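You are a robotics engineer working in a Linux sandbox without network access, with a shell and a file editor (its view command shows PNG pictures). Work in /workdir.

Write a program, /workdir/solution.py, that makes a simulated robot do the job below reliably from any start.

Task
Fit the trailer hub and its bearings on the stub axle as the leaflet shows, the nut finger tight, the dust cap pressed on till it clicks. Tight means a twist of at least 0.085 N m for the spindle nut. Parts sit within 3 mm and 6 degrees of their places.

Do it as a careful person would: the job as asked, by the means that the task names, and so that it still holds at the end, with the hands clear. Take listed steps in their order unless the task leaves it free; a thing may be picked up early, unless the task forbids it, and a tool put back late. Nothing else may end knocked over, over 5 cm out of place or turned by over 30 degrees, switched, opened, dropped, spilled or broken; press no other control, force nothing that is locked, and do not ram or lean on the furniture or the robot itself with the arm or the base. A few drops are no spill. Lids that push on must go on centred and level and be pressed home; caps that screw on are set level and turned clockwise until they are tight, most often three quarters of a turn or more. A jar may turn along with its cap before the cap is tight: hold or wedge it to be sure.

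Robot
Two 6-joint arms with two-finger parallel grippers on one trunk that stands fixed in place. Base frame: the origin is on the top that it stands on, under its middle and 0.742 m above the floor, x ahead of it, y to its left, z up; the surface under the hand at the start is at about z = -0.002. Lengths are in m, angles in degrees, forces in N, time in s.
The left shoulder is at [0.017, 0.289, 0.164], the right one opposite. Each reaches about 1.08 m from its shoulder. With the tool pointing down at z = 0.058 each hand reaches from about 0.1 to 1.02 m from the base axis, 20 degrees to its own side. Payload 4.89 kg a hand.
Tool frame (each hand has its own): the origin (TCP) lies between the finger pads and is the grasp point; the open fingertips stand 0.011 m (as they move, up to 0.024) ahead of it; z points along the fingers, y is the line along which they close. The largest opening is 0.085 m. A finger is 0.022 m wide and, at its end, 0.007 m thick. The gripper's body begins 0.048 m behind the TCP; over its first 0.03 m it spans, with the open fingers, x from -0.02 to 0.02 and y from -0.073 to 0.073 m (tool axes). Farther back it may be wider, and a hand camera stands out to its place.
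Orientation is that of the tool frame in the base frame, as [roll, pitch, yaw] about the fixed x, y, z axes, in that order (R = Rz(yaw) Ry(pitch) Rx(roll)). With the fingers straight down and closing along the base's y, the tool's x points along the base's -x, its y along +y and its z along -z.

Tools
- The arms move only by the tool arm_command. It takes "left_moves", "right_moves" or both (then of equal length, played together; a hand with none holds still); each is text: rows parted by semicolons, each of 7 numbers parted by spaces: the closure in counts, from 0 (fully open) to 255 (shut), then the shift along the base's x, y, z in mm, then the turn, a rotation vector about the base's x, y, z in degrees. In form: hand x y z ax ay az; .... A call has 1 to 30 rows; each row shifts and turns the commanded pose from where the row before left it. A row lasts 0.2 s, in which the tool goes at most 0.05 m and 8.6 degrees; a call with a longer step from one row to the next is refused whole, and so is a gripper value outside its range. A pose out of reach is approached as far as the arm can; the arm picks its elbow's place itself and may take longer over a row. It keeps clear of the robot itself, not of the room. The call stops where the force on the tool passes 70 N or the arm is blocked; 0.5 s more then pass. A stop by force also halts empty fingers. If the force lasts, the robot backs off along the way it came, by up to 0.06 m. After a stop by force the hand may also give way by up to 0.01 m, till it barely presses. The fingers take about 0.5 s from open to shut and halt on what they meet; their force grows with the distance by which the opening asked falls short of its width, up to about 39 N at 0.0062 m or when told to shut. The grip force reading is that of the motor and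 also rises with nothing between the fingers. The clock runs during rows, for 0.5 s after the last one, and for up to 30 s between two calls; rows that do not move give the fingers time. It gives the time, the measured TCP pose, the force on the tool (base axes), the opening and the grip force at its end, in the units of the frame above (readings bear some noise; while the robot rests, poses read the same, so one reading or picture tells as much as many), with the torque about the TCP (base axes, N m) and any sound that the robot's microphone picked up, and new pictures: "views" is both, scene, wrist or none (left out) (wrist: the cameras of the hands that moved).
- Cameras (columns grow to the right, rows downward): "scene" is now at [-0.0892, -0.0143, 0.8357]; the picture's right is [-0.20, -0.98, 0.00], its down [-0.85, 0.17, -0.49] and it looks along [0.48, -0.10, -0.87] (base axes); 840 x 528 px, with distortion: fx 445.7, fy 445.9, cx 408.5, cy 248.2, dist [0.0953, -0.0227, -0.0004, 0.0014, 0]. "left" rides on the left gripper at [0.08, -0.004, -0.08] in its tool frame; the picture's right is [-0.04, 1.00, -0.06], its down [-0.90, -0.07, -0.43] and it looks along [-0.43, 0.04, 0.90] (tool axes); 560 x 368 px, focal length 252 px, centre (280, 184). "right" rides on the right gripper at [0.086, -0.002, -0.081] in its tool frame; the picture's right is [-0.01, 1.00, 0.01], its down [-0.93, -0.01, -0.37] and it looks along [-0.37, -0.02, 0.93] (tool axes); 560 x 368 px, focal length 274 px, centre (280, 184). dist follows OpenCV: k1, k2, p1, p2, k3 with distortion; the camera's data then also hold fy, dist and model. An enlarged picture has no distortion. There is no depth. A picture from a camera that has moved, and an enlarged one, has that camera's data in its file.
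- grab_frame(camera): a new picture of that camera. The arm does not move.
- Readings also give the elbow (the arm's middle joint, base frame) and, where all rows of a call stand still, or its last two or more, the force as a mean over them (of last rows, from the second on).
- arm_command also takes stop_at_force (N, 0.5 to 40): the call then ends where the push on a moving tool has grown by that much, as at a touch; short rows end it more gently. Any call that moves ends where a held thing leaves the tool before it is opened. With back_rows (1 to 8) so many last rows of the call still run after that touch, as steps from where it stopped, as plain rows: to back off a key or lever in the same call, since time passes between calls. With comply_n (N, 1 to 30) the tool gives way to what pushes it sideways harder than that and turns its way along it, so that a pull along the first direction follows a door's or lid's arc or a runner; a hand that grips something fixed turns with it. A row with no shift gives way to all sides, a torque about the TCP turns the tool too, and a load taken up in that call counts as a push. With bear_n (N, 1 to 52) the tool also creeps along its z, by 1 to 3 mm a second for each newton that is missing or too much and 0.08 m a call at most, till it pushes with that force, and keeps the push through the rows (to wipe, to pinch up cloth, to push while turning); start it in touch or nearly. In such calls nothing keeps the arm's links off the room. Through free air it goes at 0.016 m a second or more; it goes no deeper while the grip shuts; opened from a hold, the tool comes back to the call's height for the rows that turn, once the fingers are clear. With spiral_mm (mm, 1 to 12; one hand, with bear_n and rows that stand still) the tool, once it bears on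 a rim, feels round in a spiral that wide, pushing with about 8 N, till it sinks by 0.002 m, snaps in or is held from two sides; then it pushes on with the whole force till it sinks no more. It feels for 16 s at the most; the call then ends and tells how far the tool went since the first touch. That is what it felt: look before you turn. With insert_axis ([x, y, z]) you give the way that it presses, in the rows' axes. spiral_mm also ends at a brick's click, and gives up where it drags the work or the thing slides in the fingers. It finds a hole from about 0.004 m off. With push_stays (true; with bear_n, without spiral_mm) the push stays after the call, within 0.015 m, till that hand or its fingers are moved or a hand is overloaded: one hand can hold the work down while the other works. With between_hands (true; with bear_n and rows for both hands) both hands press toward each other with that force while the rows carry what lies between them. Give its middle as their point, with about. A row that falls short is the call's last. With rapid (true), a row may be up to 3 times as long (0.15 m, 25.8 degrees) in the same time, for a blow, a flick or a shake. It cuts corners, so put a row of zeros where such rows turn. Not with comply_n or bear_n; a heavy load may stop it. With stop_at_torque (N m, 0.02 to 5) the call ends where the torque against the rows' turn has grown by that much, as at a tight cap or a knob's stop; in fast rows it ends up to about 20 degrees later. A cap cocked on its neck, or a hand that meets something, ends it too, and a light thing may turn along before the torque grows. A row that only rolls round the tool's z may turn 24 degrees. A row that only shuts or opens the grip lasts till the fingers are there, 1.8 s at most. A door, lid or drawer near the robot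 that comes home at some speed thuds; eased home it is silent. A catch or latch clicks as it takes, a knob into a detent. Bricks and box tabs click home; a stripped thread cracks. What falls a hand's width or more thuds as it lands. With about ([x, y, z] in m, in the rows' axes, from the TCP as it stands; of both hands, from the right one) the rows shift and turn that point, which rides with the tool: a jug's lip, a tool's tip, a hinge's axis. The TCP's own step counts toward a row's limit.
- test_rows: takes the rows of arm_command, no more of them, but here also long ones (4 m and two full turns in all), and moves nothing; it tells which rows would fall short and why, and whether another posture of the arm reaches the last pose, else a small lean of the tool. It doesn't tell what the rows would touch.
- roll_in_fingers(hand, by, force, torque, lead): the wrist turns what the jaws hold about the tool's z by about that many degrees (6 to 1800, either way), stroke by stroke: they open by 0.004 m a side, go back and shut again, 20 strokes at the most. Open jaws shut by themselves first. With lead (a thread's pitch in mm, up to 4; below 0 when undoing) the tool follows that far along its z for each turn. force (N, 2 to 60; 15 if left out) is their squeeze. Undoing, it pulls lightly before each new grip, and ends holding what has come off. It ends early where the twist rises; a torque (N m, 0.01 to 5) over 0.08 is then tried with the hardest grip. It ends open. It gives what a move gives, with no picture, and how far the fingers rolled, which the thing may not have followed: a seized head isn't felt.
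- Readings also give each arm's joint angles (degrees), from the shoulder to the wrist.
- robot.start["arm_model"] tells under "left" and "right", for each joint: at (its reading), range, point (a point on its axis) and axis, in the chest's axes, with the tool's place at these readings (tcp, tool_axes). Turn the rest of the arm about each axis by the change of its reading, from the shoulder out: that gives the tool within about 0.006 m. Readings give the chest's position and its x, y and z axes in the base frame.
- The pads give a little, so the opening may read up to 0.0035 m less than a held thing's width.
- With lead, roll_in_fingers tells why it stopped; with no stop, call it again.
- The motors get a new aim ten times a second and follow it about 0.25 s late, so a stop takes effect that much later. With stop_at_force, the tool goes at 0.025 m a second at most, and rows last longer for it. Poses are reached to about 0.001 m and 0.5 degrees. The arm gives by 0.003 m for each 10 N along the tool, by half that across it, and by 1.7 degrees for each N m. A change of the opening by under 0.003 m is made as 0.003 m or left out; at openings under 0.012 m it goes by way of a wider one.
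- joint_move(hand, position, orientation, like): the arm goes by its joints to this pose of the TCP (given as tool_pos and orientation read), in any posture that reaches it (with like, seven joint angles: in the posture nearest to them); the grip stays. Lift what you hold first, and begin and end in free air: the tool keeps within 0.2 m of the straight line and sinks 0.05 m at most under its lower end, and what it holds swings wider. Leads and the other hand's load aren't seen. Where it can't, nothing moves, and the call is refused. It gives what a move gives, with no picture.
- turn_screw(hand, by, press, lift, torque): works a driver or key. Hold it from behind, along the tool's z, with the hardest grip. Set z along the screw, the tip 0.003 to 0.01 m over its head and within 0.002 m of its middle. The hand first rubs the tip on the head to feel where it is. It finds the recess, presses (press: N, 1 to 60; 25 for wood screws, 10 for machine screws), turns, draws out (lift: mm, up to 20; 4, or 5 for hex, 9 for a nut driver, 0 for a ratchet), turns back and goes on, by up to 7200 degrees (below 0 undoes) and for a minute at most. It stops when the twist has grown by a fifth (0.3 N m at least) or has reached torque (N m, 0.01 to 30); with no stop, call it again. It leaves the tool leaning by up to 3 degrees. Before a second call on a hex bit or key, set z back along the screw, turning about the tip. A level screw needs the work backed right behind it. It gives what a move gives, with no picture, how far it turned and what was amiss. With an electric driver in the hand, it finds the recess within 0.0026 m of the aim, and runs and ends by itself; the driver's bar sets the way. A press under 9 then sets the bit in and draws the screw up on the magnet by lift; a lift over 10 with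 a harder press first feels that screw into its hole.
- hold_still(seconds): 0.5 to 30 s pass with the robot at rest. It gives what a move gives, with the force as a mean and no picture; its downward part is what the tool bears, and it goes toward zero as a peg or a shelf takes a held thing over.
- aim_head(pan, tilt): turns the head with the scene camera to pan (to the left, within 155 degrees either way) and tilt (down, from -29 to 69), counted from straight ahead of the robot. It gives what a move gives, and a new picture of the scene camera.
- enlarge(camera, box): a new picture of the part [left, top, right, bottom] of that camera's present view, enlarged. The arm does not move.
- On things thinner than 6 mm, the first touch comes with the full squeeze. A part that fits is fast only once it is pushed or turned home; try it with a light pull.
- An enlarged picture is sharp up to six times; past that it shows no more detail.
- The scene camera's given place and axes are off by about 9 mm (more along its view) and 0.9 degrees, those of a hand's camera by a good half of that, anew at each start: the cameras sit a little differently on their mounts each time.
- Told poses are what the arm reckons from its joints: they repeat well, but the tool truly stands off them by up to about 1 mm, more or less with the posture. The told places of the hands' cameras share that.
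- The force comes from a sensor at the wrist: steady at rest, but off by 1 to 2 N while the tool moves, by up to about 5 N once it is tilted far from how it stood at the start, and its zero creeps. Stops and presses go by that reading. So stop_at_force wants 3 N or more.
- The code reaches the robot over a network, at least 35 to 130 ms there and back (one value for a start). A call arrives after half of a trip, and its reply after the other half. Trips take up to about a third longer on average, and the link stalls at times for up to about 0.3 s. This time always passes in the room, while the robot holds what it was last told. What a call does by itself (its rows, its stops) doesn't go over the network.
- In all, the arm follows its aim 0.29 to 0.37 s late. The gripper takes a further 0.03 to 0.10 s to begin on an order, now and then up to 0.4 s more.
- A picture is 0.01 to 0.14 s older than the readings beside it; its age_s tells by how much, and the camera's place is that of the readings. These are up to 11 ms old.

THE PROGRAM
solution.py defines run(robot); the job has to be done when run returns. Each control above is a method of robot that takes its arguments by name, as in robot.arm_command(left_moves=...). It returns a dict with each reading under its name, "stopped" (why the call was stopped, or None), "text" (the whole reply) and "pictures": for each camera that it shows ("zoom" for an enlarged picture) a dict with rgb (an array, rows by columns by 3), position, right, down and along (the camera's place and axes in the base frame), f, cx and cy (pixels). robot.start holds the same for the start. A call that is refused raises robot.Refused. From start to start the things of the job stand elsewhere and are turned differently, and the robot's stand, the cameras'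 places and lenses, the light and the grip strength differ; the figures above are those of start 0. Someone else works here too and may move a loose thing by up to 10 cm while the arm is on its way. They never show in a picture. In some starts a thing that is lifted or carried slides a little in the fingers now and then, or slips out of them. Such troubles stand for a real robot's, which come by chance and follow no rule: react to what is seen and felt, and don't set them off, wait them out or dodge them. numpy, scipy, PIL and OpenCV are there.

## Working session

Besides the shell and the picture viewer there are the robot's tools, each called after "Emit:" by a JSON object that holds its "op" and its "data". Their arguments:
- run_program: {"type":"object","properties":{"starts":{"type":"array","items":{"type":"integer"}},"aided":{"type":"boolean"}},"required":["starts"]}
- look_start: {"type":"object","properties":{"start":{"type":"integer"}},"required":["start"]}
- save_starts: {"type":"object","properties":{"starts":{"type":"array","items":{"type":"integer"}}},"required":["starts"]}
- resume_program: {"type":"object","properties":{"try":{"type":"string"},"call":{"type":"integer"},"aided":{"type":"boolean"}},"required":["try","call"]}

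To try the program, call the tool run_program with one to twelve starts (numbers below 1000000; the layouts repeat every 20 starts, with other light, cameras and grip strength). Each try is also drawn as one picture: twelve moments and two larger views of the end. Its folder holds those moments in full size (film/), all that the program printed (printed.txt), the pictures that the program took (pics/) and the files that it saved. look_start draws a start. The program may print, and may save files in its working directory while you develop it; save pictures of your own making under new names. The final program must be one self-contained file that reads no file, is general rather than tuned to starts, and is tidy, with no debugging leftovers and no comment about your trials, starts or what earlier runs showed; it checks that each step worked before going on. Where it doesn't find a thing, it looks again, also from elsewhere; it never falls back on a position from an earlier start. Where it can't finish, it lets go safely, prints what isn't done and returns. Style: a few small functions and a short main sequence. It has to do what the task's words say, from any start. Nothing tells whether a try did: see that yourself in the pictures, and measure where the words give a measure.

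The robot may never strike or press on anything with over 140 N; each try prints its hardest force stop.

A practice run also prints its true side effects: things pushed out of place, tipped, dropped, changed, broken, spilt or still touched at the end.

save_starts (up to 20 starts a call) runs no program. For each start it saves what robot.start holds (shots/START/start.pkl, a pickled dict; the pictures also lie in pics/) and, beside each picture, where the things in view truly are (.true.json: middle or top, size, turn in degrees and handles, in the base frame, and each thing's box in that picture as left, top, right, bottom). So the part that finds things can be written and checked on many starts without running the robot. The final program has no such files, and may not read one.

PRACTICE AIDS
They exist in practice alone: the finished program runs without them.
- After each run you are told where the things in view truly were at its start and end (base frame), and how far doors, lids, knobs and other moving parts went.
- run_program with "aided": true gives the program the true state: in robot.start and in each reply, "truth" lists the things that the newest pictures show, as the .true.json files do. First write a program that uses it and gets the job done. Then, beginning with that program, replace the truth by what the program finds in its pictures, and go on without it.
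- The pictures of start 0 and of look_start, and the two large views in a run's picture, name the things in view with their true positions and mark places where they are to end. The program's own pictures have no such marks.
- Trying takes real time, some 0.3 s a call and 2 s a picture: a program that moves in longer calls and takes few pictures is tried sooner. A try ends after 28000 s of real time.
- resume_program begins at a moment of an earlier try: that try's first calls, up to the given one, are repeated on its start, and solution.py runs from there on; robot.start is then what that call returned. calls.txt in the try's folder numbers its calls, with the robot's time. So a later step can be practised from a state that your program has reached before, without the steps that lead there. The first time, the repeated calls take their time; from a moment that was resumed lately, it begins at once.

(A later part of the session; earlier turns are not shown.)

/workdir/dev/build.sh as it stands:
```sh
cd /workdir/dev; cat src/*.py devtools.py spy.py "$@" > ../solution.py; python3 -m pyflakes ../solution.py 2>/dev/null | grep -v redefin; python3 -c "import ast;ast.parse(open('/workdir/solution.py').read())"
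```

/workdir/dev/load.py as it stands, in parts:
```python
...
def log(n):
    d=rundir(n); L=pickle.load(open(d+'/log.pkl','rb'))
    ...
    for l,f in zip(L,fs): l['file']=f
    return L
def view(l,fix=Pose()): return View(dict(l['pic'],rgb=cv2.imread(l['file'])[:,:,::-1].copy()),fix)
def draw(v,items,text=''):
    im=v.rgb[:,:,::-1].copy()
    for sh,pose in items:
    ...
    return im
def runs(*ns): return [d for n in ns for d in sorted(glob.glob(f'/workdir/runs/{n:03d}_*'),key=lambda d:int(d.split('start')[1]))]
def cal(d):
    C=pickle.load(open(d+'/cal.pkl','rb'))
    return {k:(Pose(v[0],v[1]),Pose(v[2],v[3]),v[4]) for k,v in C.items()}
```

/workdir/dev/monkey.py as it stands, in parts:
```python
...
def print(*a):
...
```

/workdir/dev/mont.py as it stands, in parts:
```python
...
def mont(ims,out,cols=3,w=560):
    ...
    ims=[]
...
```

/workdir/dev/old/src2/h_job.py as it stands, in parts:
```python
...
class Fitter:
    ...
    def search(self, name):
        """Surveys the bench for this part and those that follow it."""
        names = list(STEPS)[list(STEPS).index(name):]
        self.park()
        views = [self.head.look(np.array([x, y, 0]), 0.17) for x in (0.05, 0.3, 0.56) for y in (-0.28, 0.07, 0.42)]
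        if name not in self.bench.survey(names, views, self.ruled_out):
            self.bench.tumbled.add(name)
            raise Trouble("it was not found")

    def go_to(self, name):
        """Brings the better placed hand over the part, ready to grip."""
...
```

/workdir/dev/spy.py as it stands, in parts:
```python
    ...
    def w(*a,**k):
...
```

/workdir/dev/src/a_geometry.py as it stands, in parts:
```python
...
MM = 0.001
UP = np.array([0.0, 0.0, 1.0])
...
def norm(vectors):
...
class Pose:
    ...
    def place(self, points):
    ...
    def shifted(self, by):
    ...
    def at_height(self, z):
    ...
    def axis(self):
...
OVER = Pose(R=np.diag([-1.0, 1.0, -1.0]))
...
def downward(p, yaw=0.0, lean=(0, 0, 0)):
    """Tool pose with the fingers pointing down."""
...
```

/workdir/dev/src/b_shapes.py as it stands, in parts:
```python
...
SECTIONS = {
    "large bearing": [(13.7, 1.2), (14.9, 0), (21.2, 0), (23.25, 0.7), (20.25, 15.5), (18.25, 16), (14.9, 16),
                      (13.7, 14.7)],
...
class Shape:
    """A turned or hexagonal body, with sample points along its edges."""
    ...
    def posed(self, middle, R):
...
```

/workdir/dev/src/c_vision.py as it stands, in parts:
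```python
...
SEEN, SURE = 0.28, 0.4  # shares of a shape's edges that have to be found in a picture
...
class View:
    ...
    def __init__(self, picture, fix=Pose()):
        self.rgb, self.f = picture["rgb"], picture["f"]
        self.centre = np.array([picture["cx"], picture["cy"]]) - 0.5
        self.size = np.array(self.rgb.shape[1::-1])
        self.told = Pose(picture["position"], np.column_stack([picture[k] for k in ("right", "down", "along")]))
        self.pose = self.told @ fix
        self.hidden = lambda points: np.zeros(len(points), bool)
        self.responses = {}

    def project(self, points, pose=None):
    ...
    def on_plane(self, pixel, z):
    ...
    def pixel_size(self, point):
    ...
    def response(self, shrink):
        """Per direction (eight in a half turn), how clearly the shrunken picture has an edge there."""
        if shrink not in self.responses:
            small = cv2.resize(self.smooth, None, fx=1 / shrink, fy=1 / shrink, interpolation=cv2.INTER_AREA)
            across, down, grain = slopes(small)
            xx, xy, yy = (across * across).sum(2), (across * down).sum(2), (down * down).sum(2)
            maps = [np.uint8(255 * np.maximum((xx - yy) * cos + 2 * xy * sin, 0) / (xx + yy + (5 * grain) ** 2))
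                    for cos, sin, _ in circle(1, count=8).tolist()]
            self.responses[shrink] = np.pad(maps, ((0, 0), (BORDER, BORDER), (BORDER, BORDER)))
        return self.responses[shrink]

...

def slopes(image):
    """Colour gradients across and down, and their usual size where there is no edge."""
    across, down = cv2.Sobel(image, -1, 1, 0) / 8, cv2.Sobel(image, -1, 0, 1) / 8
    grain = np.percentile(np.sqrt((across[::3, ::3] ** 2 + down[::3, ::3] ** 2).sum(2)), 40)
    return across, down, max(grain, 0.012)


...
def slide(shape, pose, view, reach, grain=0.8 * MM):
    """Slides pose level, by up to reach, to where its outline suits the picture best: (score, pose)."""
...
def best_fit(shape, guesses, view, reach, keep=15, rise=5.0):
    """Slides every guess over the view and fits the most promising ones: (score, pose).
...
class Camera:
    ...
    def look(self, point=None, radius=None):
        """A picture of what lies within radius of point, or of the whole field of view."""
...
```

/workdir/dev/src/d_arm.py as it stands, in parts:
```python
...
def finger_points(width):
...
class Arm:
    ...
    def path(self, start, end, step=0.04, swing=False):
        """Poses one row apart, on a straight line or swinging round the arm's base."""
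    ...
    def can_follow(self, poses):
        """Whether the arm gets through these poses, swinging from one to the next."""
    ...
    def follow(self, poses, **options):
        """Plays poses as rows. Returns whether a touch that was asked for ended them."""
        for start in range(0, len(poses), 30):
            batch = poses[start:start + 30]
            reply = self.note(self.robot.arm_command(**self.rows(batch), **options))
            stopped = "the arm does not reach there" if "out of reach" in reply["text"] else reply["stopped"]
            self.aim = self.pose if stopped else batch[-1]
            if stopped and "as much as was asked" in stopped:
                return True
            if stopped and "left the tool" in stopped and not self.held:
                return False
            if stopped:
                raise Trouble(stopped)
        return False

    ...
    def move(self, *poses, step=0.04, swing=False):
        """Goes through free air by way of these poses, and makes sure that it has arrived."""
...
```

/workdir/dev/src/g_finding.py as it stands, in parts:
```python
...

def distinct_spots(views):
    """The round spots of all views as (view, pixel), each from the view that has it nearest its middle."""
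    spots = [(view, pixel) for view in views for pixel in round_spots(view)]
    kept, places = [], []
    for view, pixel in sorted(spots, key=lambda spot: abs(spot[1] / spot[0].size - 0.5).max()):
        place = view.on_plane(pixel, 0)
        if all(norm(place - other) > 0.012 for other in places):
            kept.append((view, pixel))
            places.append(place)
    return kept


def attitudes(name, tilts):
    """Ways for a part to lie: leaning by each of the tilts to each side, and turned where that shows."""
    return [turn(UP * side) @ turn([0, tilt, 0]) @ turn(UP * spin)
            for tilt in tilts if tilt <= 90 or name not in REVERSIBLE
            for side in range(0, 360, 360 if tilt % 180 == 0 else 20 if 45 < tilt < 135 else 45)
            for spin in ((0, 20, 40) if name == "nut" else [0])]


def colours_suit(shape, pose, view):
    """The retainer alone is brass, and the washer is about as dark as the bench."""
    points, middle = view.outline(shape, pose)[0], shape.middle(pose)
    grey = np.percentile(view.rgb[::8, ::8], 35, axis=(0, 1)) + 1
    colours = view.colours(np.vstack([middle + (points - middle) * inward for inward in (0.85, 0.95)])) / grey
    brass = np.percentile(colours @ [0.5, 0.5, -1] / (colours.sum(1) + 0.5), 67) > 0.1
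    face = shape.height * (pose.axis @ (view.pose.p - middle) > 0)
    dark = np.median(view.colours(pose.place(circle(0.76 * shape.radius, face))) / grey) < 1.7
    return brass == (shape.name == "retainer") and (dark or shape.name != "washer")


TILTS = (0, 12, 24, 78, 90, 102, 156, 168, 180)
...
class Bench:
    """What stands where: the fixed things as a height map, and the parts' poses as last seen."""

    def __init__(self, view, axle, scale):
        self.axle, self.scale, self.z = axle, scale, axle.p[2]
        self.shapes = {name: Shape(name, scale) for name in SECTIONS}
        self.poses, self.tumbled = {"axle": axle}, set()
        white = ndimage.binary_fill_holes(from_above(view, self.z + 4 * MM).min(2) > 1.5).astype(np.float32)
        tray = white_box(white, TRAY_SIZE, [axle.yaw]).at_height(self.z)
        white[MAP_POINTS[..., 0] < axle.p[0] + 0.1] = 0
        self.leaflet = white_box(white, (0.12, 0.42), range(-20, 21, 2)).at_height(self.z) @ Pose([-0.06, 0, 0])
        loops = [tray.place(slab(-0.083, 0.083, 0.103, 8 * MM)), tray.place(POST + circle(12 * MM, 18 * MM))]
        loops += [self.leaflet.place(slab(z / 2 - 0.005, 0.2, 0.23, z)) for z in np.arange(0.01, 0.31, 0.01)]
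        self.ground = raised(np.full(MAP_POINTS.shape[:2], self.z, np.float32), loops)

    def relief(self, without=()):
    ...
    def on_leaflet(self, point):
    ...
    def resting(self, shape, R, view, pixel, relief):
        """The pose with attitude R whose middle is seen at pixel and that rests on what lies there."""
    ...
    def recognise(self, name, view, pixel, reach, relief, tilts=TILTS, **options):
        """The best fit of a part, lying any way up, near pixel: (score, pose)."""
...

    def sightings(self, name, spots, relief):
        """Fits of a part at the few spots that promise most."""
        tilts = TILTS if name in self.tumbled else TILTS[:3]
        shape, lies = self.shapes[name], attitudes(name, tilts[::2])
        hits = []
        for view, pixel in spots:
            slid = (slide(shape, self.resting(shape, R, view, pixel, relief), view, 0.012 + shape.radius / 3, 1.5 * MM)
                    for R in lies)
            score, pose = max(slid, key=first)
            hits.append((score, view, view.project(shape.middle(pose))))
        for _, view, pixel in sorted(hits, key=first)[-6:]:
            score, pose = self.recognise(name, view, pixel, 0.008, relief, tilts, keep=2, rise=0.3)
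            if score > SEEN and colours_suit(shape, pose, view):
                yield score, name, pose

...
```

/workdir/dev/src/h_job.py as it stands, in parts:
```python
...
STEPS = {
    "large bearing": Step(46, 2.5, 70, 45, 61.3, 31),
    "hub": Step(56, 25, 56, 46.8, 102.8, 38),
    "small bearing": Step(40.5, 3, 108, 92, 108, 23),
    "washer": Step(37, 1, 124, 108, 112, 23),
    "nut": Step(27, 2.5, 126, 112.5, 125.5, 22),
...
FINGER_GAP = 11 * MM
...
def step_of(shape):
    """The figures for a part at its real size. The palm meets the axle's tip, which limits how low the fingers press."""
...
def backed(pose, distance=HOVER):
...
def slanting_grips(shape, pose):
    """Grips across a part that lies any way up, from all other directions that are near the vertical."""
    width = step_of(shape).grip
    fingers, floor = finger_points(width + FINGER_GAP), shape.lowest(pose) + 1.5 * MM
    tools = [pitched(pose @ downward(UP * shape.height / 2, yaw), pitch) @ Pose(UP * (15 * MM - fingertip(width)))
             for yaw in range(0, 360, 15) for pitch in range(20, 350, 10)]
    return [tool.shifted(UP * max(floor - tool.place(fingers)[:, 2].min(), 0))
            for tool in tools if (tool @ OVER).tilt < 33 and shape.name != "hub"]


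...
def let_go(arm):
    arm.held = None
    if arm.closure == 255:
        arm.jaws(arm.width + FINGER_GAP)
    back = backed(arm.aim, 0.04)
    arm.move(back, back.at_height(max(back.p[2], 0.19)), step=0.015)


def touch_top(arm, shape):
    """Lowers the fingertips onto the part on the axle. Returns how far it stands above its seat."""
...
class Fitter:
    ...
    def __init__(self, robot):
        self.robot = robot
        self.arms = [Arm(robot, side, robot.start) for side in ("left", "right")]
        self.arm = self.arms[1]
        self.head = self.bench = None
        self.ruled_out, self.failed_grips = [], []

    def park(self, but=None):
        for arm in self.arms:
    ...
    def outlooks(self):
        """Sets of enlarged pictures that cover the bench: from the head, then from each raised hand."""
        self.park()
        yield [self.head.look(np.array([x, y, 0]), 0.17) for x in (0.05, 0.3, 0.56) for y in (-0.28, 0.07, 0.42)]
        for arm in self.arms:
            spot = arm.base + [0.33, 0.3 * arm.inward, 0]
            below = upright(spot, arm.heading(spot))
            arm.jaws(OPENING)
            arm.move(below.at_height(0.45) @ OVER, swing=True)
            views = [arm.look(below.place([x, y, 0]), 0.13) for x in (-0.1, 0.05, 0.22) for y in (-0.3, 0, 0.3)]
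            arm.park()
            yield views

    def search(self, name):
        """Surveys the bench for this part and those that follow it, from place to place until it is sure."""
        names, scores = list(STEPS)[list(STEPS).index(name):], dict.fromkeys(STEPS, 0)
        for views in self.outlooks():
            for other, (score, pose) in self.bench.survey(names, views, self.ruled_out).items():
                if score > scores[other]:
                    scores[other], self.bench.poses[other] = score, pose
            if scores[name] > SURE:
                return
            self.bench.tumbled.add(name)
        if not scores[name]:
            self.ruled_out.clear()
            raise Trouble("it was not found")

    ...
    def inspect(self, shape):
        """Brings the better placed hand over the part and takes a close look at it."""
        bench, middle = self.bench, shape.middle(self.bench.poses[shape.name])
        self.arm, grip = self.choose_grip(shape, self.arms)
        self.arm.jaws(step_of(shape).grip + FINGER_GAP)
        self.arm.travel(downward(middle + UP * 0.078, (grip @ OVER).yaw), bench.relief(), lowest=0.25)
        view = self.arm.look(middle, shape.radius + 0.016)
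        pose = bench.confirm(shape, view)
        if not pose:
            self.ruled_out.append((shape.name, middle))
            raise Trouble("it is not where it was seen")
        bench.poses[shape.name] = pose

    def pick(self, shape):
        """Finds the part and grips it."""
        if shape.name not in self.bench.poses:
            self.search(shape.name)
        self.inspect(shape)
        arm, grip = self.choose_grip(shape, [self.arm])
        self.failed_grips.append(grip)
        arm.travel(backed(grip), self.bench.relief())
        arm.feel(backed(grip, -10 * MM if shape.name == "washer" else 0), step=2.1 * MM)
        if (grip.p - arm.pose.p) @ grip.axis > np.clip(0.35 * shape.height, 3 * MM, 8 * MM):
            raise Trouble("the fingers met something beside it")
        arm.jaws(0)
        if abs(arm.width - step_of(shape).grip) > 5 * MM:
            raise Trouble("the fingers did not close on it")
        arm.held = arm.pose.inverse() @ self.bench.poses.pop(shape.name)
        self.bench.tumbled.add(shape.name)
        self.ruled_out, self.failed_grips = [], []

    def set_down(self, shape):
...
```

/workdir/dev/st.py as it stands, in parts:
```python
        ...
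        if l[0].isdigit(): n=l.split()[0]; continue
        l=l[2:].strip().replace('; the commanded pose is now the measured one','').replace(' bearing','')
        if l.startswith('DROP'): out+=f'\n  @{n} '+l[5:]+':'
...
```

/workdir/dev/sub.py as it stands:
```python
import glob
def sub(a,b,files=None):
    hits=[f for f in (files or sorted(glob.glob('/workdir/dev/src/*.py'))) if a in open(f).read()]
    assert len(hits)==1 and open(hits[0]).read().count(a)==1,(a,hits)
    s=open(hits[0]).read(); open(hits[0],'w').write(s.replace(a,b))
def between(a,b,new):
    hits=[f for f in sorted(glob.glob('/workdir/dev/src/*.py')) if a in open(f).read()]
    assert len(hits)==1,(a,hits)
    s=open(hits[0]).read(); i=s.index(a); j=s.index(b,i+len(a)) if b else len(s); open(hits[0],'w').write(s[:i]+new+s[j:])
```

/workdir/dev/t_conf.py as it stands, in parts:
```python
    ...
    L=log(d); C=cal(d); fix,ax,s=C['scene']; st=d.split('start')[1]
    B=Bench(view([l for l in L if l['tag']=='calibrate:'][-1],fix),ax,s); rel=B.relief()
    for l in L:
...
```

```bash
cd /workdir/dev && t() { grep -E "^($2) " ../runs/029_start$1/trace.txt | sed 's/; the commanded pose is now the measured one//; s/arm_command//; s/ hand out of reach, approached as far as the arm can//' | cut -c1-${3:-270}; echo; }; t 32 '44[3-9]|45[0-4]'; t 37 '25[0-9]|26[01]'; t 34 '36[01]|386'; t 36 '239|240|26[45]'
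```

```text
443 962.2 (0.8)  r n3 g80 [0.0, 0.0, 0.0, 0.0, 0.0, 0.0]  -> [0.3248, -0.0114, 0.0916] [149.5, 12.4, 176.5] [1.0, 0.8, 1.1] [-0.17, 0.19, 0.02] 0.0583  
444 963.6 (0.8)  r n4 g80 [-0.6, 1.3, 0.4, 0.2, -0.1, 0.2]  -> [0.3237, -0.0104, 0.0917] [149.5, 12.4, 176.5] [1.0, 0.7, 1.5] [-0.18, 0.21, 0.04] 0.0583  
445 970.1 (4.1)  r n29 g80 [13.0, 29.9, -50.4, 0.0, 0.0, 0.0] {'stop_at_force': 4} -> [0.336, 0.0188, 0.0426] [149.5, 12.4, 176.5] [0.8, 0.4, 1.2] [-0.11, 0.17, 0.05] 0.0583  
446 971.6 (1.4)  r n3 g255 [0.0, 0.0, 0.0, 0.0, 0.0, 0.0]  -> [0.336, 0.0188, 0.0427] [149.2, 12.4, 176.5] [0.9, 0.7, 1.3] [-0.19, 0.19, 0.04] 0.0465  
447 973.6 (2.3)  r n7 g255 [-13.0, -29.9, 50.4, 0.0, 0.0, 0.0]  -> [0.3226, -0.0108, 0.0931] [149.3, 12.4, 176.5] [0.8, 0.7, 0.0] [-0.13, 0.16, 0.02] 0.0465  
448 975.1 (1.4)  r n4 g255 [1.6, 0.7, -1.1, 0.0, -0.1, 0.1]  -> [0.3246, -0.0105, 0.0921] [149.3, 12.4, 176.5] [1.0, 0.7, 0.0] [-0.14, 0.17, 0.03] 0.0465  
449  (0.1) test_rows r n5 g255 [-134.2, 190.1, -75.2, -78.2, 50.1, 58.4]  ->   ['every row is in reach']
450 980.9 (6.4)  r n25 g255 [-134.2, 190.1, -55.2, -79.1, 50.1, 57.4]  -> [0.1899, 0.1797, 0.037] [180.0, -59.9, -114.4] [0.3, -2.1, -2.2] [0.04, 0.04, -0.07] 0.0465  
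451 984.8 (4.1)  r n21 g255 [0.0, 0.0, -30.0, 0.0, 0.0, 0.0] {'stop_at_force': 4} -> [0.1898, 0.1794, 0.0171] [180.0, -59.9, -114.4] [0.6, -2.5, -2.1] [0.1, 0.04, -0.09] 0.0465 stopped in row 17 (right hand): the force on the tool changed by as much as was asked; the co
452 986.2 (1.2)  r n3 g83 [0.0, 0.0, 0.0, 0.0, 0.0, 0.0]  -> [0.1899, 0.1792, 0.018] [180.0, -59.9, -114.4] [0.4, -2.4, -0.8] [0.08, 0.05, -0.08] 0.0573  
453 989.5 (1.8)  r n17 g83 [14.2, 31.6, 172.9, 0.0, 0.0, 0.0]  -> [0.2038, 0.2091, 0.1622] [180.0, -59.8, -114.4] [0.3, -1.9, -1.0] [0.0, 0.02, -0.07] 0.0573  ['right: row 13 (row 13: joint 3 at its end (1 is at the shoulder); short by 0.014 m and 0.0 degrees)']
454 990.4 (0.5)  r n7 g83 [14.3, 31.5, 27.8, 0.0, 0.0, 0.0]  -> [0.2038, 0.209, 0.1621] [180.0, -59.8, -114.4] [0.4, -1.7, -1.2] [-0.03, 0.06, -0.07] 0.0573  ['right: row 1 (row 1: joint 3 at its end (1 is at the shoulder); short by 0.013 m and 0.0 degrees)']

250 561.5 (1.6)  r n9 g93 [-7.2, -32.7, -13.3, 29.2, -7.9, 0.0]  -> [0.1532, 0.1266, 0.0757] [-179.8, 30.0, -105.0] [-0.1, -0.3, -0.1] [0.1, 0.01, 0.03] 0.054  
251 568.0 (3.6)  r n29 g93 [7.9, 29.2, -51.8, 0.0, 0.0, 0.0] {'stop_at_force': 4} -> [0.1622, 0.1562, 0.0241] [-179.8, 30.0, -105.0] [-0.4, -0.9, 0.3] [0.12, -0.06, 0.04] 0.054  
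252 569.5 (1.8)  r n3 g255 [0.0, 0.0, 0.0, 0.0, 0.0, 0.0]  -> [0.1618, 0.1559, 0.0245] [-179.8, 30.1, -105.0] [-0.5, -0.1, 3.8] [0.12, 0.02, 0.01] 0.0425  
253 571.8 (2.5)  r n8 g255 [-7.9, -29.2, 51.8, 0.0, 0.0, 0.0]  -> [0.1541, 0.1272, 0.0749] [-179.8, 30.1, -105.0] [-0.5, -0.2, -1.3] [0.06, -0.07, -0.01] 0.0425  
254 573.2 (1.4)  r n4 g255 [-1.5, 0.1, 0.8, 0.2, 0.1, 0.0]  -> [0.1522, 0.127, 0.0762] [-179.8, 30.1, -105.0] [0.0, -0.5, -1.6] [0.14, -0.02, 0.03] 0.0425  
255  (0.2) test_rows r n4 g255 [-2.6, 12.7, -51.4, -85.6, 29.1, -4.4]  ->   ['every row is in reach']
256 576.7 (3.5)  r n18 g255 [-2.6, 12.7, -31.4, -85.6, 29.2, -4.2]  -> [0.1506, 0.1393, 0.0627] [178.6, -52.6, -110.9] [0.8, 1.0, 0.3] [-0.04, 0.1, -0.06] 0.0 stopped in row 14 (right hand): the held thing left the tool 
257 578.2 (1.0)  r n3 g222 [0.0, 0.0, 0.0, 0.0, 0.0, 0.0]  -> [0.1506, 0.1393, 0.0628] [178.5, -52.6, -110.9] [0.6, 0.9, 0.4] [-0.02, 0.07, -0.06] 0.0107  
258 581.5 (2.1)  r n13 g222 [12.2, 29.3, 127.3, 0.0, 0.0, 0.0]  -> [0.1629, 0.1687, 0.1898] [178.5, -52.6, -110.9] [0.3, 0.9, -0.1] [-0.07, 0.05, -0.05] 0.0107  
259 583.6 (1.3)  r n7 g222 [0.0, 0.0, 150.0, 0.0, 0.0, 0.0]  -> [0.1621, 0.1669, 0.3387] [178.5, -52.5, -110.9] [0.8, 0.9, 0.1] [-0.08, 0.09, -0.08] 0.0107  
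260 584.5 (0.5)  r n4 g222 [0.7, 1.7, 1.3, -0.1, -0.0, 0.1]  -> [0.1621, 0.1669, 0.3388] [178.5, -52.4, -110.9] [1.1, 0.5, 0.3] [-0.01, 0.11, -0.13] 0.0107  ['right: row 1 (row 1: joint 3 at its end (1 is at the shoulder); short by 0.005 m and 0.0 degrees)']
261 585.4 (0.5)  r n7 g222 [12.3, 29.2, 24.4, 0.0, 0.0, 0.0]  -> [0.1621, 0.1669, 0.3387] [178.5, -52.5, -110.9] [1.5, 0.7, 0.1] [-0.05, 0.15, -0.16] 0.0107  ['right: row 1 (row 1: joint 3 at its end (1 is at the shoulder); short by 0.013 m and 0.0 degrees)']

360 839.0 (3.9)  l n29 g140 [-0.5, 22.1, -55.8, 0.0, 0.0, 0.0] {'stop_at_force': 4} -> [0.3001, -0.0255, 0.0463] [-158.2, 1.6, -2.5] [-0.8, 0.7, 0.2] [-0.06, -0.09, -0.01] 0.0385  
361 840.5 (1.0)  l n3 g255 [0.0, 0.0, 0.0, 0.0, 0.0, 0.0]  -> [0.3001, -0.0254, 0.0463] [-158.7, 1.5, -2.5] [-0.5, 1.0, 0.1] [-0.09, -0.06, 0.0] 0.0  
386 912.5 (1.1)  l n3 g255 [0.0, 0.0, 0.0, 0.0, 0.0, 0.0]  -> [0.2959, -0.0206, 0.044] [-170.4, 18.0, -178.9] [-0.2, 0.3, 1.8] [0.0, 0.06, -0.03] 0.0  

239 526.0 (4.4)  r n29 g102 [29.2, 7.7, -51.9, 0.0, 0.0, 0.0] {'stop_at_force': 4} -> [0.4599, -0.1083, 0.0175] [180.0, 30.2, -165.1] [0.0, -0.3, -0.6] [0.04, -0.05, 0.06] 0.0512  
240 527.7 (1.6)  r n3 g255 [0.0, 0.0, 0.0, 0.0, 0.0, 0.0]  -> [0.4594, -0.1085, 0.0186] [180.0, 30.4, -165.1] [-1.1, 0.0, 5.2] [-0.04, 0.01, 0.03] 0.0  
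264 586.5 (4.1)  r n29 g102 [7.9, 29.2, -51.8, 0.0, 0.0, 0.0] {'stop_at_force': 4} -> [0.5393, -0.1421, 0.0181] [-180.0, 30.2, -105.2] [0.0, -1.4, -0.1] [0.2, -0.03, 0.06] 0.0508  
265 588.1 (1.9)  r n3 g255 [0.0, 0.0, 0.0, 0.0, 0.0, 0.0]  -> [0.5394, -0.1423, 0.0181] [-179.9, 30.3, -105.2] [-0.7, -0.8, 2.3] [0.16, 0.0, 0.05] 0.0396  
```

```bash
cd /workdir/dev && python3 - <<'E'
from sub import *
sub('''    back = backed(arm.aim, 0.04)
    arm.move(back, back.at_height(max(back.p[2], 0.19)), step=0.015)
''','''    back = backed(arm.aim, 0.04)
    lifted = back.at_height(max(back.p[2], 0.19))
    way = [back, lifted] if arm.can_follow([back, lifted]) else []
    arm.move(*way, downward(lifted.p, (lifted @ OVER).yaw), step=0.015)
''')
sub('finger_points(width + FINGER_GAP), shape.lowest','finger_points(width) + finger_points(width + FINGER_GAP), shape.lowest')
sub('tool.shifted(UP * max(floor - tool.place(fingers)[:, 2].min(), 0))','backed(tool, min(tool.place(fingers)[:, 2].min() - floor, 0) / tool.axis[2])')
E
cat > t_a.py <<'E'
from load import *
ims=[]
for st,n,c0 in ((32,'large bearing',102),(35,'large bearing',100),(34,'nut',334),(36,'washer',333)):
    d=f'/workdir/runs/029_start{st}'; L=log(d); C=cal(d); fix,ax,s=C['scene']
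    B=Bench(view([l for l in L if l['tag']=='calibrate:'][-1],fix),ax,s); sh=B.shapes[n]
    S=[l for l in L if l['tag']=='search:'+n and l['n']>c0][:27]
    T=[l['truth'][n] for l in S if n in l['truth']][0]; c=np.array(T['centre'])
    for k in range(3):
        V=[view(l,C[l['camera']][0]) for l in S[9*k:9*k+9]]
        v=min(V,key=lambda v:abs(v.project(c)/v.size-.5).max()); u=v.project(c)
        sp=distinct_spots(V); dist=min(norm(w.project(c)-p)*w.pixel_size(c) for w,p in sp)/MM
        sc,P=B.recognise(n,v,u,0.008,B.relief(),rise=0.3)
        im=v.rgb[:,:,::-1].copy(); h=int(0.05/v.pixel_size(c))
        im=cv2.resize(cv2.getRectSubPix(im,(2*h,2*h),tuple(u)),(280,280),interpolation=cv2.INTER_CUBIC)
        cv2.putText(im,f'{st} {S[9*k]["camera"]} {sc:.2f} t{P.tilt:.0f} sp{dist:.0f}/{len(sp)}',(3,15),0,0.5,(0,255,255),1); ims.append(im)
cv2.imwrite('a.png',np.hstack([np.vstack(ims[i:i+3]) for i in range(0,12,3)]))
E
python3 t_a.py; python3 rep.py 29 'fit inspect:nut nut' 1 | grep ^34 | cut -c1-400
```

```text
34: @323 fit inspect:nut nut 0.59 [0.2 -0.2 0.6] t0.0/0 y-0.3 @355 fit inspect:nut nut 0.50 [114.1 49.9 14.5] t91.4/90 y26.4 @382 fit inspect:nut nut 0.50 [114.0 50.0 14.3] t91.5/90 y26.2 @407 fit inspect:nut nut 0.45 [111.5 48.4 16.3] t89.6/90 y1.3 @432 fit inspect:nut nut 0.51 [114.0 53.3 1.5] t91.3/90 y15.8 @457 fit inspect:nut nut 0.48 [112.4 50.0 14.2] t87.7/90 y-16.6 @482 fit inspect:nut nut
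```

View /workdir/dev/a.png

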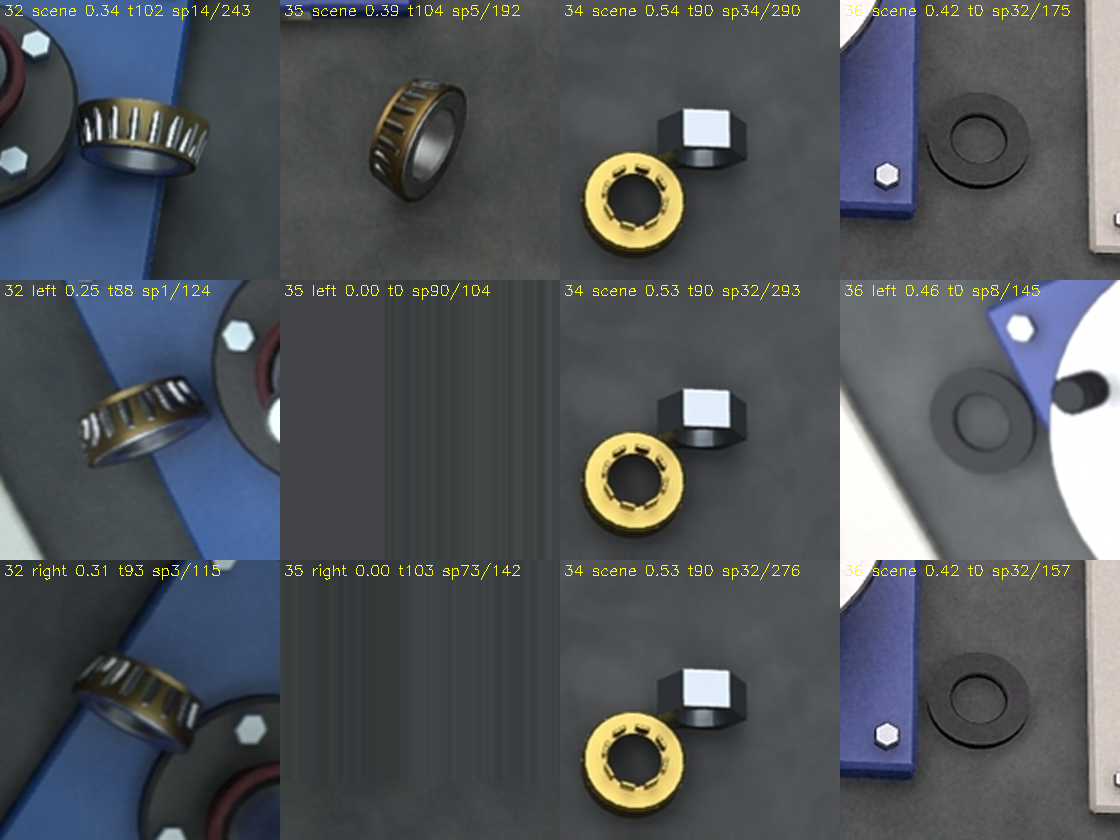

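```bash
cd /workdir/dev && cat > t_a.py <<'E'
from load import *
ims=[]
for st,n,c0 in ((32,'large bearing',102),(38,'washer',320),(34,'nut',334),(36,'washer',333)):
    d=f'/workdir/runs/029_start{st}'; L=log(d); C=cal(d); fix,ax,s=C['scene']
    S0=[l for l in L if l['tag'].startswith('search:')][:9]
    S=[l for l in L if l['tag']=='search:'+n and l['n']>c0][:9]
    c=np.array([l['truth'][n] for l in S if n in l['truth']][0]['centre'])
    v,w=min(((view(a,fix),view(b,fix)) for a,b in zip(S,S0)),key=lambda v:abs(v[0].project(c)/v[0].size-.5).max())
    r=cv2.GaussianBlur(np.log((v.smooth+1)/(w.smooth+1)),(0,0),2); med=np.median(r,axis=(0,1)); r=norm(r-med)
    print(med,np.percentile(r,[50,75,90]),v.project(c).round())
    ims.append(np.vstack([cv2.resize(x,(400,250),interpolation=cv2.INTER_AREA) for x in (v.rgb[:,:,::-1],np.dstack([np.uint8(np.clip(r*2000,0,255))]*3))]))
cv2.imwrite('a.png',np.hstack(ims))
E
python3 t_a.py
```

```text
[-0.0001 -0.0001 -0.0002] [0.0022 0.0037 0.0071] [498. 202.]
[-0.0002 -0.0002 -0.0002] [0.0046 0.0312 0.4754] [527. 236.]
[-0.0009 -0.0008 -0.0008] [0.0042 0.0255 0.3942] [638. 446.]
[-0.0011 -0.001  -0.001 ] [0.008  0.0176 0.3172] [597. 273.]
```

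View /workdir/dev/a.png

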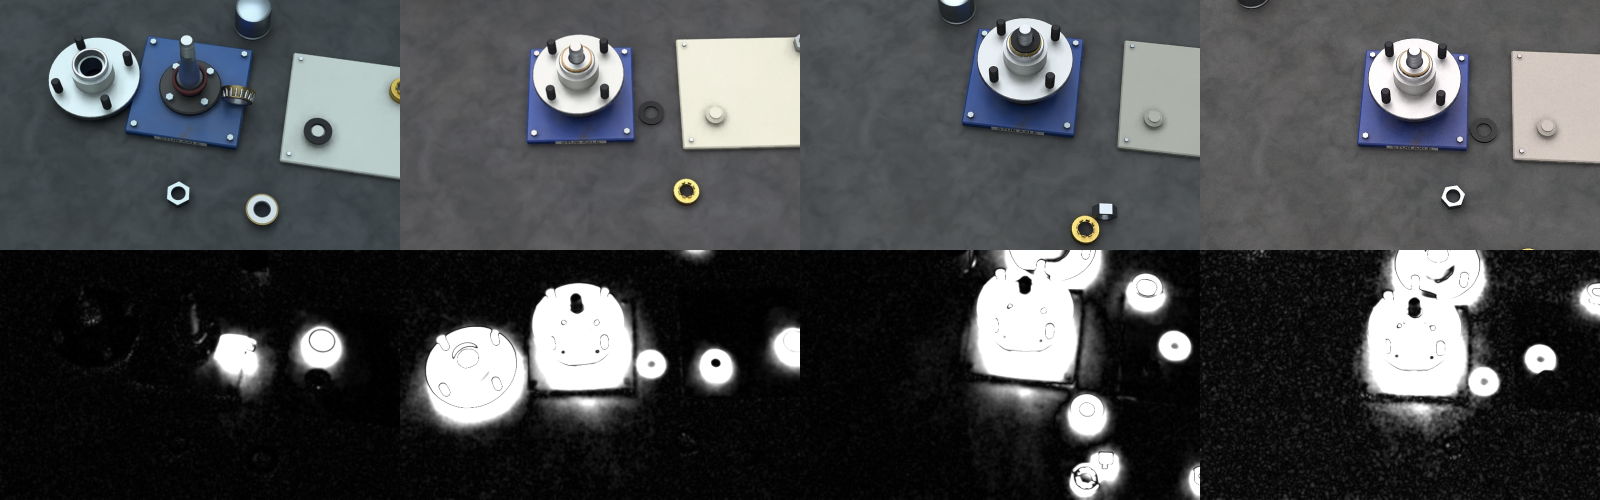

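```bash
cd /workdir/dev && python3 - <<'E'
from sub import *
between('def distinct_spots','def attitudes','''def changed_spots(view):
    """Pixels, some 2 cm apart, at which the picture differs from the first one of the same place."""
    ratio = cv2.GaussianBlur(np.log((view.smooth + 1) / ((view.earlier or view).smooth + 1)), (0, 0), 2)
    changed = norm(ratio - np.median(ratio, axis=(0, 1))) > 0.08
    pitch = round(0.02 / view.pixel_size(view.on_plane(view.size / 2, 0)))
    return (np.argwhere(shrunk(changed.astype(np.float32), pitch) > 0.3)[:, ::-1] + 0.5) * pitch - 0.5


def distinct_spots(views, spots_of):
    """The spots of all views as (view, pixel), each from the view that has it nearest its middle."""
    spots = [(view, pixel) for view in views for pixel in spots_of(view)]
    kept, places = [], np.empty((0, 3))
    for view, pixel in sorted(spots, key=lambda spot: abs(spot[1] / spot[0].size - 0.5).max()):
        place = view.on_plane(pixel, 0)
        if all(norm(places - place) > 0.012):
            kept.append((view, pixel))
            places = np.vstack([places, place])
    return kept


''')
sub('''            small = cv2.resize(self.smooth, None, fx=1 / shrink, fy=1 / shrink, interpolation=cv2.INTER_AREA)
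            across, down, grain = slopes(small)''','''            across, down, grain = slopes(shrunk(self.smooth, shrink))''')
sub('def slopes(image):','''def shrunk(image, times):
    return cv2.resize(image, None, fx=1 / times, fy=1 / times, interpolation=cv2.INTER_AREA)


def slopes(image):''')
sub('        self.responses = {}\n','        self.earlier, self.responses = None, {}\n')
sub('"""The retainer alone is brass, and the washer is about as dark as the bench."""','"""The retainer is brass, as is a toppled bearing\'s cage, and the washer is about as dark as the bench."""\n    if "bearing" in shape.name and pose.tilt > 45:\n        return True')
between('    def sightings(self','','''    def sightings(self, name, spots, tilts, relief):
        """Fits (score, pose) of a part at the few places that promise most."""
        shape, lies = self.shapes[name], attitudes(name, tilts[::2])
        hits, places = [], [self.axle.p]
        for view, pixel in spots:
            guesses = (self.resting(shape, R, view, pixel, relief) for R in lies)
            reach = 0.012 + shape.radius / 3
            hits.append((*max((slide(shape, guess, view, reach, 1.5 * MM) for guess in guesses), key=first), view))
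        for _, rough, view in sorted(hits, key=first, reverse=True):
            middle = shape.middle(rough)
            if len(places) <= 2 * len(tilts) and norm((middle - places)[:, :2]).min() > 4 * MM:
                places.append(middle)
                score, pose = self.recognise(name, view, view.project(middle), 0.008, relief, tilts,
                                             keep=len(tilts) - 1, rise=0.3)
                if score > SEEN and colours_suit(shape, pose, view):
                    yield score, pose

    def survey(self, names, views):
        """The best (score, pose) of each named part. The first one is sought hardest where something has changed."""
        relief, finds = self.relief(without=names), []
        for spots_of, bonus in ((round_spots, 0), (changed_spots, 0.1)):
            spots = [(view, pixel) for view, pixel in distinct_spots(views, spots_of)
                     if not self.on_leaflet(view.on_plane(pixel, 0.02))]
            for name in names:
                tilts = TILTS if name in self.missing or bonus and name == names[0] else TILTS[:3]
                for score, pose in self.sightings(name, spots, tilts, relief):
                    letdowns = sum(norm(pose.p - place) < 0.022 for place in self.letdowns if name == names[0])
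                    finds.append(((score + bonus) * 0.65 ** letdowns, name, pose))
        found, taken = {}, [self.axle.p]
        for score, name, pose in sorted(finds, key=first, reverse=True):
            middle = self.shapes[name].middle(pose)
            if name not in found and norm((middle - taken)[:, :2]).min() > 0.022:
                found[name] = score, pose
                taken.append(middle)
        return found


''')
sub('''    """What stands where: the fixed things as a height map, and the parts' poses as last seen."""
''','''    """What stands where: the fixed things as a height map, and the parts' poses as last seen.

    missing names the parts that a search has overlooked; letdowns are places where a hand went for one in vain.
    """
''')
sub('self.poses, self.tumbled = {"axle": axle}, set()','self.poses, self.missing, self.letdowns = {"axle": axle}, set(), []')
sub('self.ruled_out, self.failed_grips = [], []\n\n    def park','self.first_views, self.failed_grips = [], []\n\n    def park')
sub('''        yield [self.head.look(np.array([x, y, 0]), 0.17) for x in (0.05, 0.3, 0.56) for y in (-0.28, 0.07, 0.42)]
''','''        views = [self.head.look(np.array([x, y, 0]), 0.17) for x in (0.05, 0.3, 0.56) for y in (-0.28, 0.07, 0.42)]
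        for view, earlier in zip(views, self.first_views):
            view.earlier = earlier
        self.first_views = self.first_views or views
        yield views
''')
sub('self.bench.survey(names, views, self.ruled_out)','self.bench.survey(names, views)')
sub('''            self.bench.tumbled.add(name)
        if not scores[name]:
            self.ruled_out.clear()
''','''            self.bench.missing.add(name)
        if not scores[name]:
''')
sub('''            self.ruled_out.append((shape.name, middle))
''','')
sub('''        self.inspect(shape)
''','''        self.bench.letdowns.append(self.bench.poses[shape.name].p)
        self.inspect(shape)
''')
sub('''        self.bench.tumbled.add(shape.name)
        self.ruled_out, self.failed_grips = [], []
''','''        self.bench.letdowns, self.failed_grips = [], []
''')
E
cat > t_sv.py <<'E'
# python3 t_sv.py first|later RUN... : surveys again offline
from load import *
import multiprocessing as mp
cv2.setNumThreads(1)
def one(d):
    if not os.path.exists(d+'/cal.pkl'): return ''
    L=log(d); C=cal(d); fix,ax,s=C['scene']; st=d.split('start')[1]; out=[]
    S=[l for l in L if l['tag'].startswith('search:') and l['camera']=='scene']; seen=set(); V0=None
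    for k in range(0,len(S)-8,9):
        G=S[k:k+9]; n=G[0]['tag'][7:]; T={}; [T.update(l['truth']) for l in G]
        key=(n,tuple(np.round(T[n]['centre'],2)) if n in T else None)
        if key in seen: continue
        seen.add(key); V=[view(l,fix) for l in G]
        if V0 is None:
            V0=V
            if sys.argv[1]=='later': continue
        elif sys.argv[1]=='first': break
        else:
            for v,e in zip(V,V0): v.earlier=e
        B=Bench(view([l for l in L if l['tag']=='calibrate:'][-1],fix),ax,s); names=list(STEPS); i=names.index(n)
        for m in names[:i]: B.poses[m]=ax.shifted(UP*step_of(B.shapes[m]).seat)
        ALL=[]; f=B.sightings
        def g(name,*a):
            for r in f(name,*a): ALL.append((name,*r)); yield r
        B.sightings=g
        t=time.process_time(); R=B.survey(names[i:],V); t=time.process_time()-t
        ok=lambda m,P: m in T and norm(B.shapes[m].middle(P)-T[m]['centre'])<0.012
        bad=[m[:3] for m in names[i:] if m in T and not(m in R and ok(m,R[m][1]))]
        false=max([sc for m,sc,P in ALL if m==n and not any(norm(B.shapes[m].middle(P)-T[o]['centre'])<0.022 for o in T)],default=0)
        out.append(f"{st}@{G[0]['n']} {n[:3]} "+(f"{R[n][0]:.2f} t{R[n][1].tilt:.0f}" if n in R else '-')+(f"/{T[n]['tilt']}" if n in T else ' gone')+f" f{false:.2f} {t:.0f}s"+(' BAD '+','.join(bad) if bad else '')+';')
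    return ' '.join(out)
with mp.Pool(2) as p: print(' '.join(x for x in p.map(one,runs(*map(int,sys.argv[2:])),1) if x))
E
export OMP_NUM_THREADS=1 OPENBLAS_NUM_THREADS=1; time python3 t_sv.py later 29
```

```text
27@106 lar 0.67 t0/0 f0.00 11s; 27@185 sma 0.71 t0/0 f0.32 12s; 32@107 lar 0.41 t86/103 f0.31 14s BAD lar; 33@109 lar 0.70 t0/0 f0.29 14s; 33@168 hub 0.66 t3/3 f0.00 18s; 33@226 sma 0.69 t0/0 f0.44 15s; 33@283 was 0.70 t0/180 f0.28 13s; 33@332 nut 0.69 t0/0 f0.50 15s; 33@363 nut 0.72 t0 gone f0.62 15s; 33@470 ret - gone f0.00 8s; 34@107 lar 0.77 t0/0 f0.00 14s; 34@165 hub 0.62 t0/0 f0.00 17s; 34@223 sma 0.71 t0/0 f0.35 16s; 34@285 was 0.77 t0/0 f0.48 14s; 34@341 nut 0.66 t90/90 f0.48 16s; 35@106 lar 0.50 t104/103 f0.00 11s; 36@107 lar 0.65 t0/0 f0.00 12s; 36@164 hub 0.61 t0/0 f0.00 15s; 36@222 sma 0.71 t179/180 f0.30 13s; 36@246 sma 0.69 t179 gone f0.59 13s; 36@338 was 0.54 t0/0 f0.31 11s; 37@111 lar 0.56 t0/0 f0.00 12s; 37@172 hub 0.60 t0/0 f0.00 16s; 37@230 sma 0.66 t180/180 f0.35 15s; 38@108 lar 0.64 t179 gone f0.54 13s; 38@201 hub 0.65 t0/0 f0.00 16s; 38@300 was 0.62 t0/180 f0.37 13s; 38@428 nut 0.76 t18/180 f0.00 15s; 38@503 ret 0.73 t0 gone f0.63 8s; 38@647 cap 0.65 t0/0 f0.32 7s;
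real	3m56.071s
user	6m54.841s
sys	0m0.638s
```

```bash
cd /workdir/dev && cat > t_a.py <<'E'
from load import *
ims=[]
for d in runs(29):
    L=log(d); C=cal(d); seen=set()
    for l in L:
        if not l['tag'].startswith('inspect'): continue
        n=l['tag'][8:]; t=l['truth'].get(n); fix,ax,s=C[l['camera']]; v=view(l,fix)
        if not t or abs(v.project(np.array(t['centre']))/v.size-.5).max()>.2 or not (45<t['tilt']<135 or n=='washer' and t['centre'][2]<0.003): continue
        sh=Shape(n,s); score,P=best_fit(sh,[sh.posed(np.array(t['centre']),A) for A in attitudes(n,TILTS)],v,0.004)
        ims.append(draw(v,[(sh,P)],f'{d[-2:]} @{l["n"]} {score:.2f} t{P.tilt:.0f}/{t["tilt"]}'))
print(len(ims)); mont(ims[:6],'a.png',3,480)
E
python3 t_a.py; (OMP_NUM_THREADS=1 OPENBLAS_NUM_THREADS=1 python3 t_sv.py first 24 27 28 > first.txt 2>&1; grep -o '[^;]*BAD[^;]*' first.txt; wc first.txt)
```

```text
6
 26@77 lar 0.53 t0/0 f0.31 10s BAD ret
   1  218 1095 first.txt
```

View /workdir/dev/a.png

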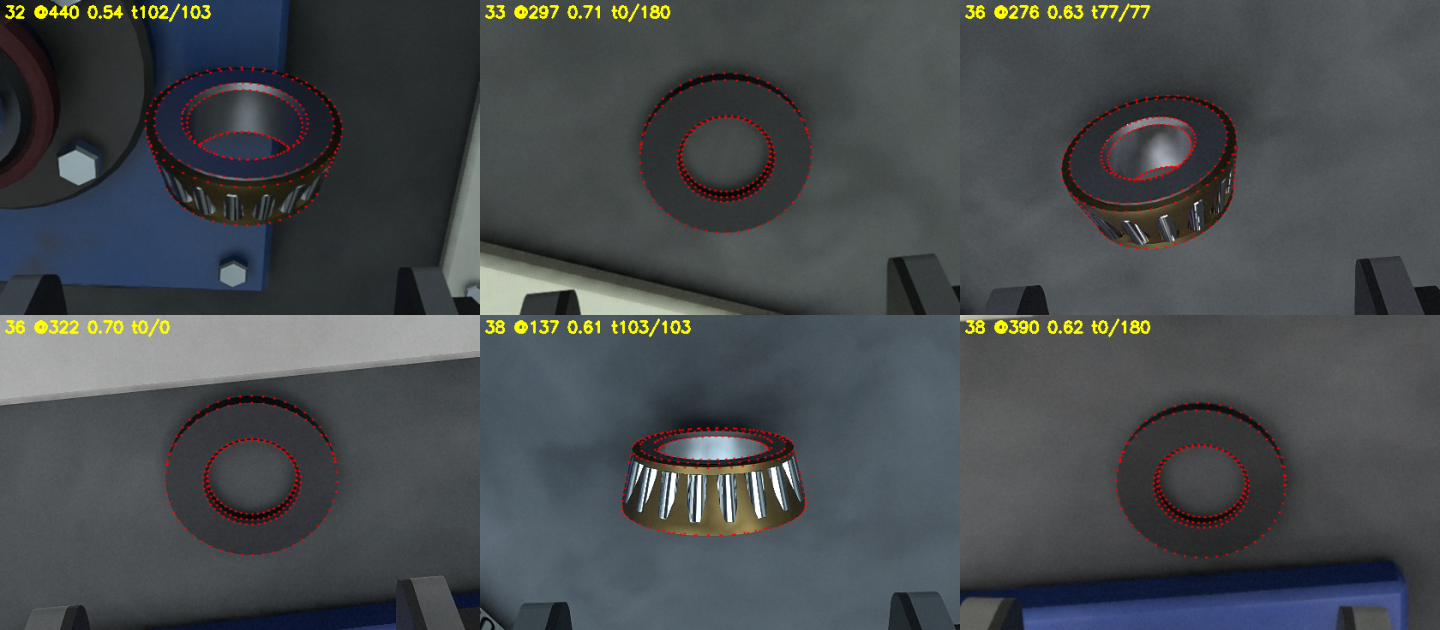

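```bash
cd /workdir/dev && python3 rep.py 28 '< survey' | grep -A3 '^26' | cut -c1-250; cat > t_a.py <<'E'
from load import *
d='/workdir/runs/028_start26'; L=log(d); C=cal(d); fix,ax,s=C['scene']; n='retainer'
B=Bench(view([l for l in L if l['tag']=='calibrate:'][-1],fix),ax,s); sh=B.shapes[n]
S=[l for l in L if l['tag'].startswith('search')][:9]; T=[l['truth'][n] for l in L if n in l['truth']][0]; c=np.array(T['centre'])
V=[view(l,fix) for l in S]; v=min(V,key=lambda v:abs(v.project(c)/v.size-.5).max()); u=v.project(c)
sp=distinct_spots(V,round_spots); print(T,min(norm(w.project(c)-p)*w.pixel_size(c) for w,p in sp)/MM)
sc,P=B.recognise(n,v,u,0.008,B.relief(),TILTS[:3],keep=2,rise=0.3); print(sc,P.tilt,colours_suit(sh,P,v))
f=B.recognise
def g(*a,**k):
    r=f(*a,**k); print('%.2f'%r[0],r[1].p,colours_suit(sh,r[1],a[1])); return r
B.recognise=g; list(B.sightings(n,sp,TILTS[:3],B.relief()))
E
python3 t_a.py
```

```text
26: @85 < survey cpu18.5 nut 0.69 [1.4 -0.5 2.5] t18.0/0 y0.8 | sma 0.59 [3.5 0.2 -2.3] t0.0/0 | cap 0.55 [1.3 -0.1 -1.9] t0.0/0 | hub 0.55 [-0.0 0.7 -2.2] t0.0/0 y-0.2 | lar 0.53 [0.9 1.1 -2.5] t0.0/0 | was 0.51 [2.6 -0.3 -2.8] t0.0/0
   @265 < survey cpu8.9 cap 0.56 [1.3 -0.1 -1.9] t0.0/0 | ret 0.37 [3.1 -1.1 -2.5] t16.2/17
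   @281 < survey cpu5.1 cap 0.48 [1.3 -0.3 -2.4] t0.0/0 | ret 0.31 [1.2 -1.3 -2.6] t17.7/17
   @298 < survey cpu4.0 cap 0.46 [-0.3 0.5 -2.2] t0.0/0 | ret 0.36 [0.6 -1.3 -6.6] t0.0/17
{'name': 'nut retainer', 'centre': [0.328, -0.26, 0.005], 'size': [0.035, 0.035, 0.016], 'yaw': 30.0, 'tilt': 17, 'foot_top_z': [-0.009, 0.02]} 6.1218096674323865
0.38992507621095496 16.06315363322243 True
0.45 [ 0.2831 -0.0836  0.0091] False
0.40 [ 0.4937 -0.2829 -0.0047] False
0.22 [ 0.4561  0.0846 -0.0051] False
0.22 [ 0.4561  0.0846 -0.0051] False
0.17 [ 0.3079  0.2501 -0.0091] False
0.25 [ 0.1767  0.0231 -0.0096] False
```

```bash
cd /workdir/dev && python3 - <<'E'
from sub import *
sub('len(places) <= 2 * len(tilts)','len(places) <= 12 + len(tilts)')
E
python3 t_a.py | grep True; sed -i 's/^SEED=.*/SEED=1/' monkey.py; sh build.sh monkey.py
```

```text
0.38992507621095496 16.06315363322243 True
0.39 [ 0.331  -0.2589 -0.0051] True
```

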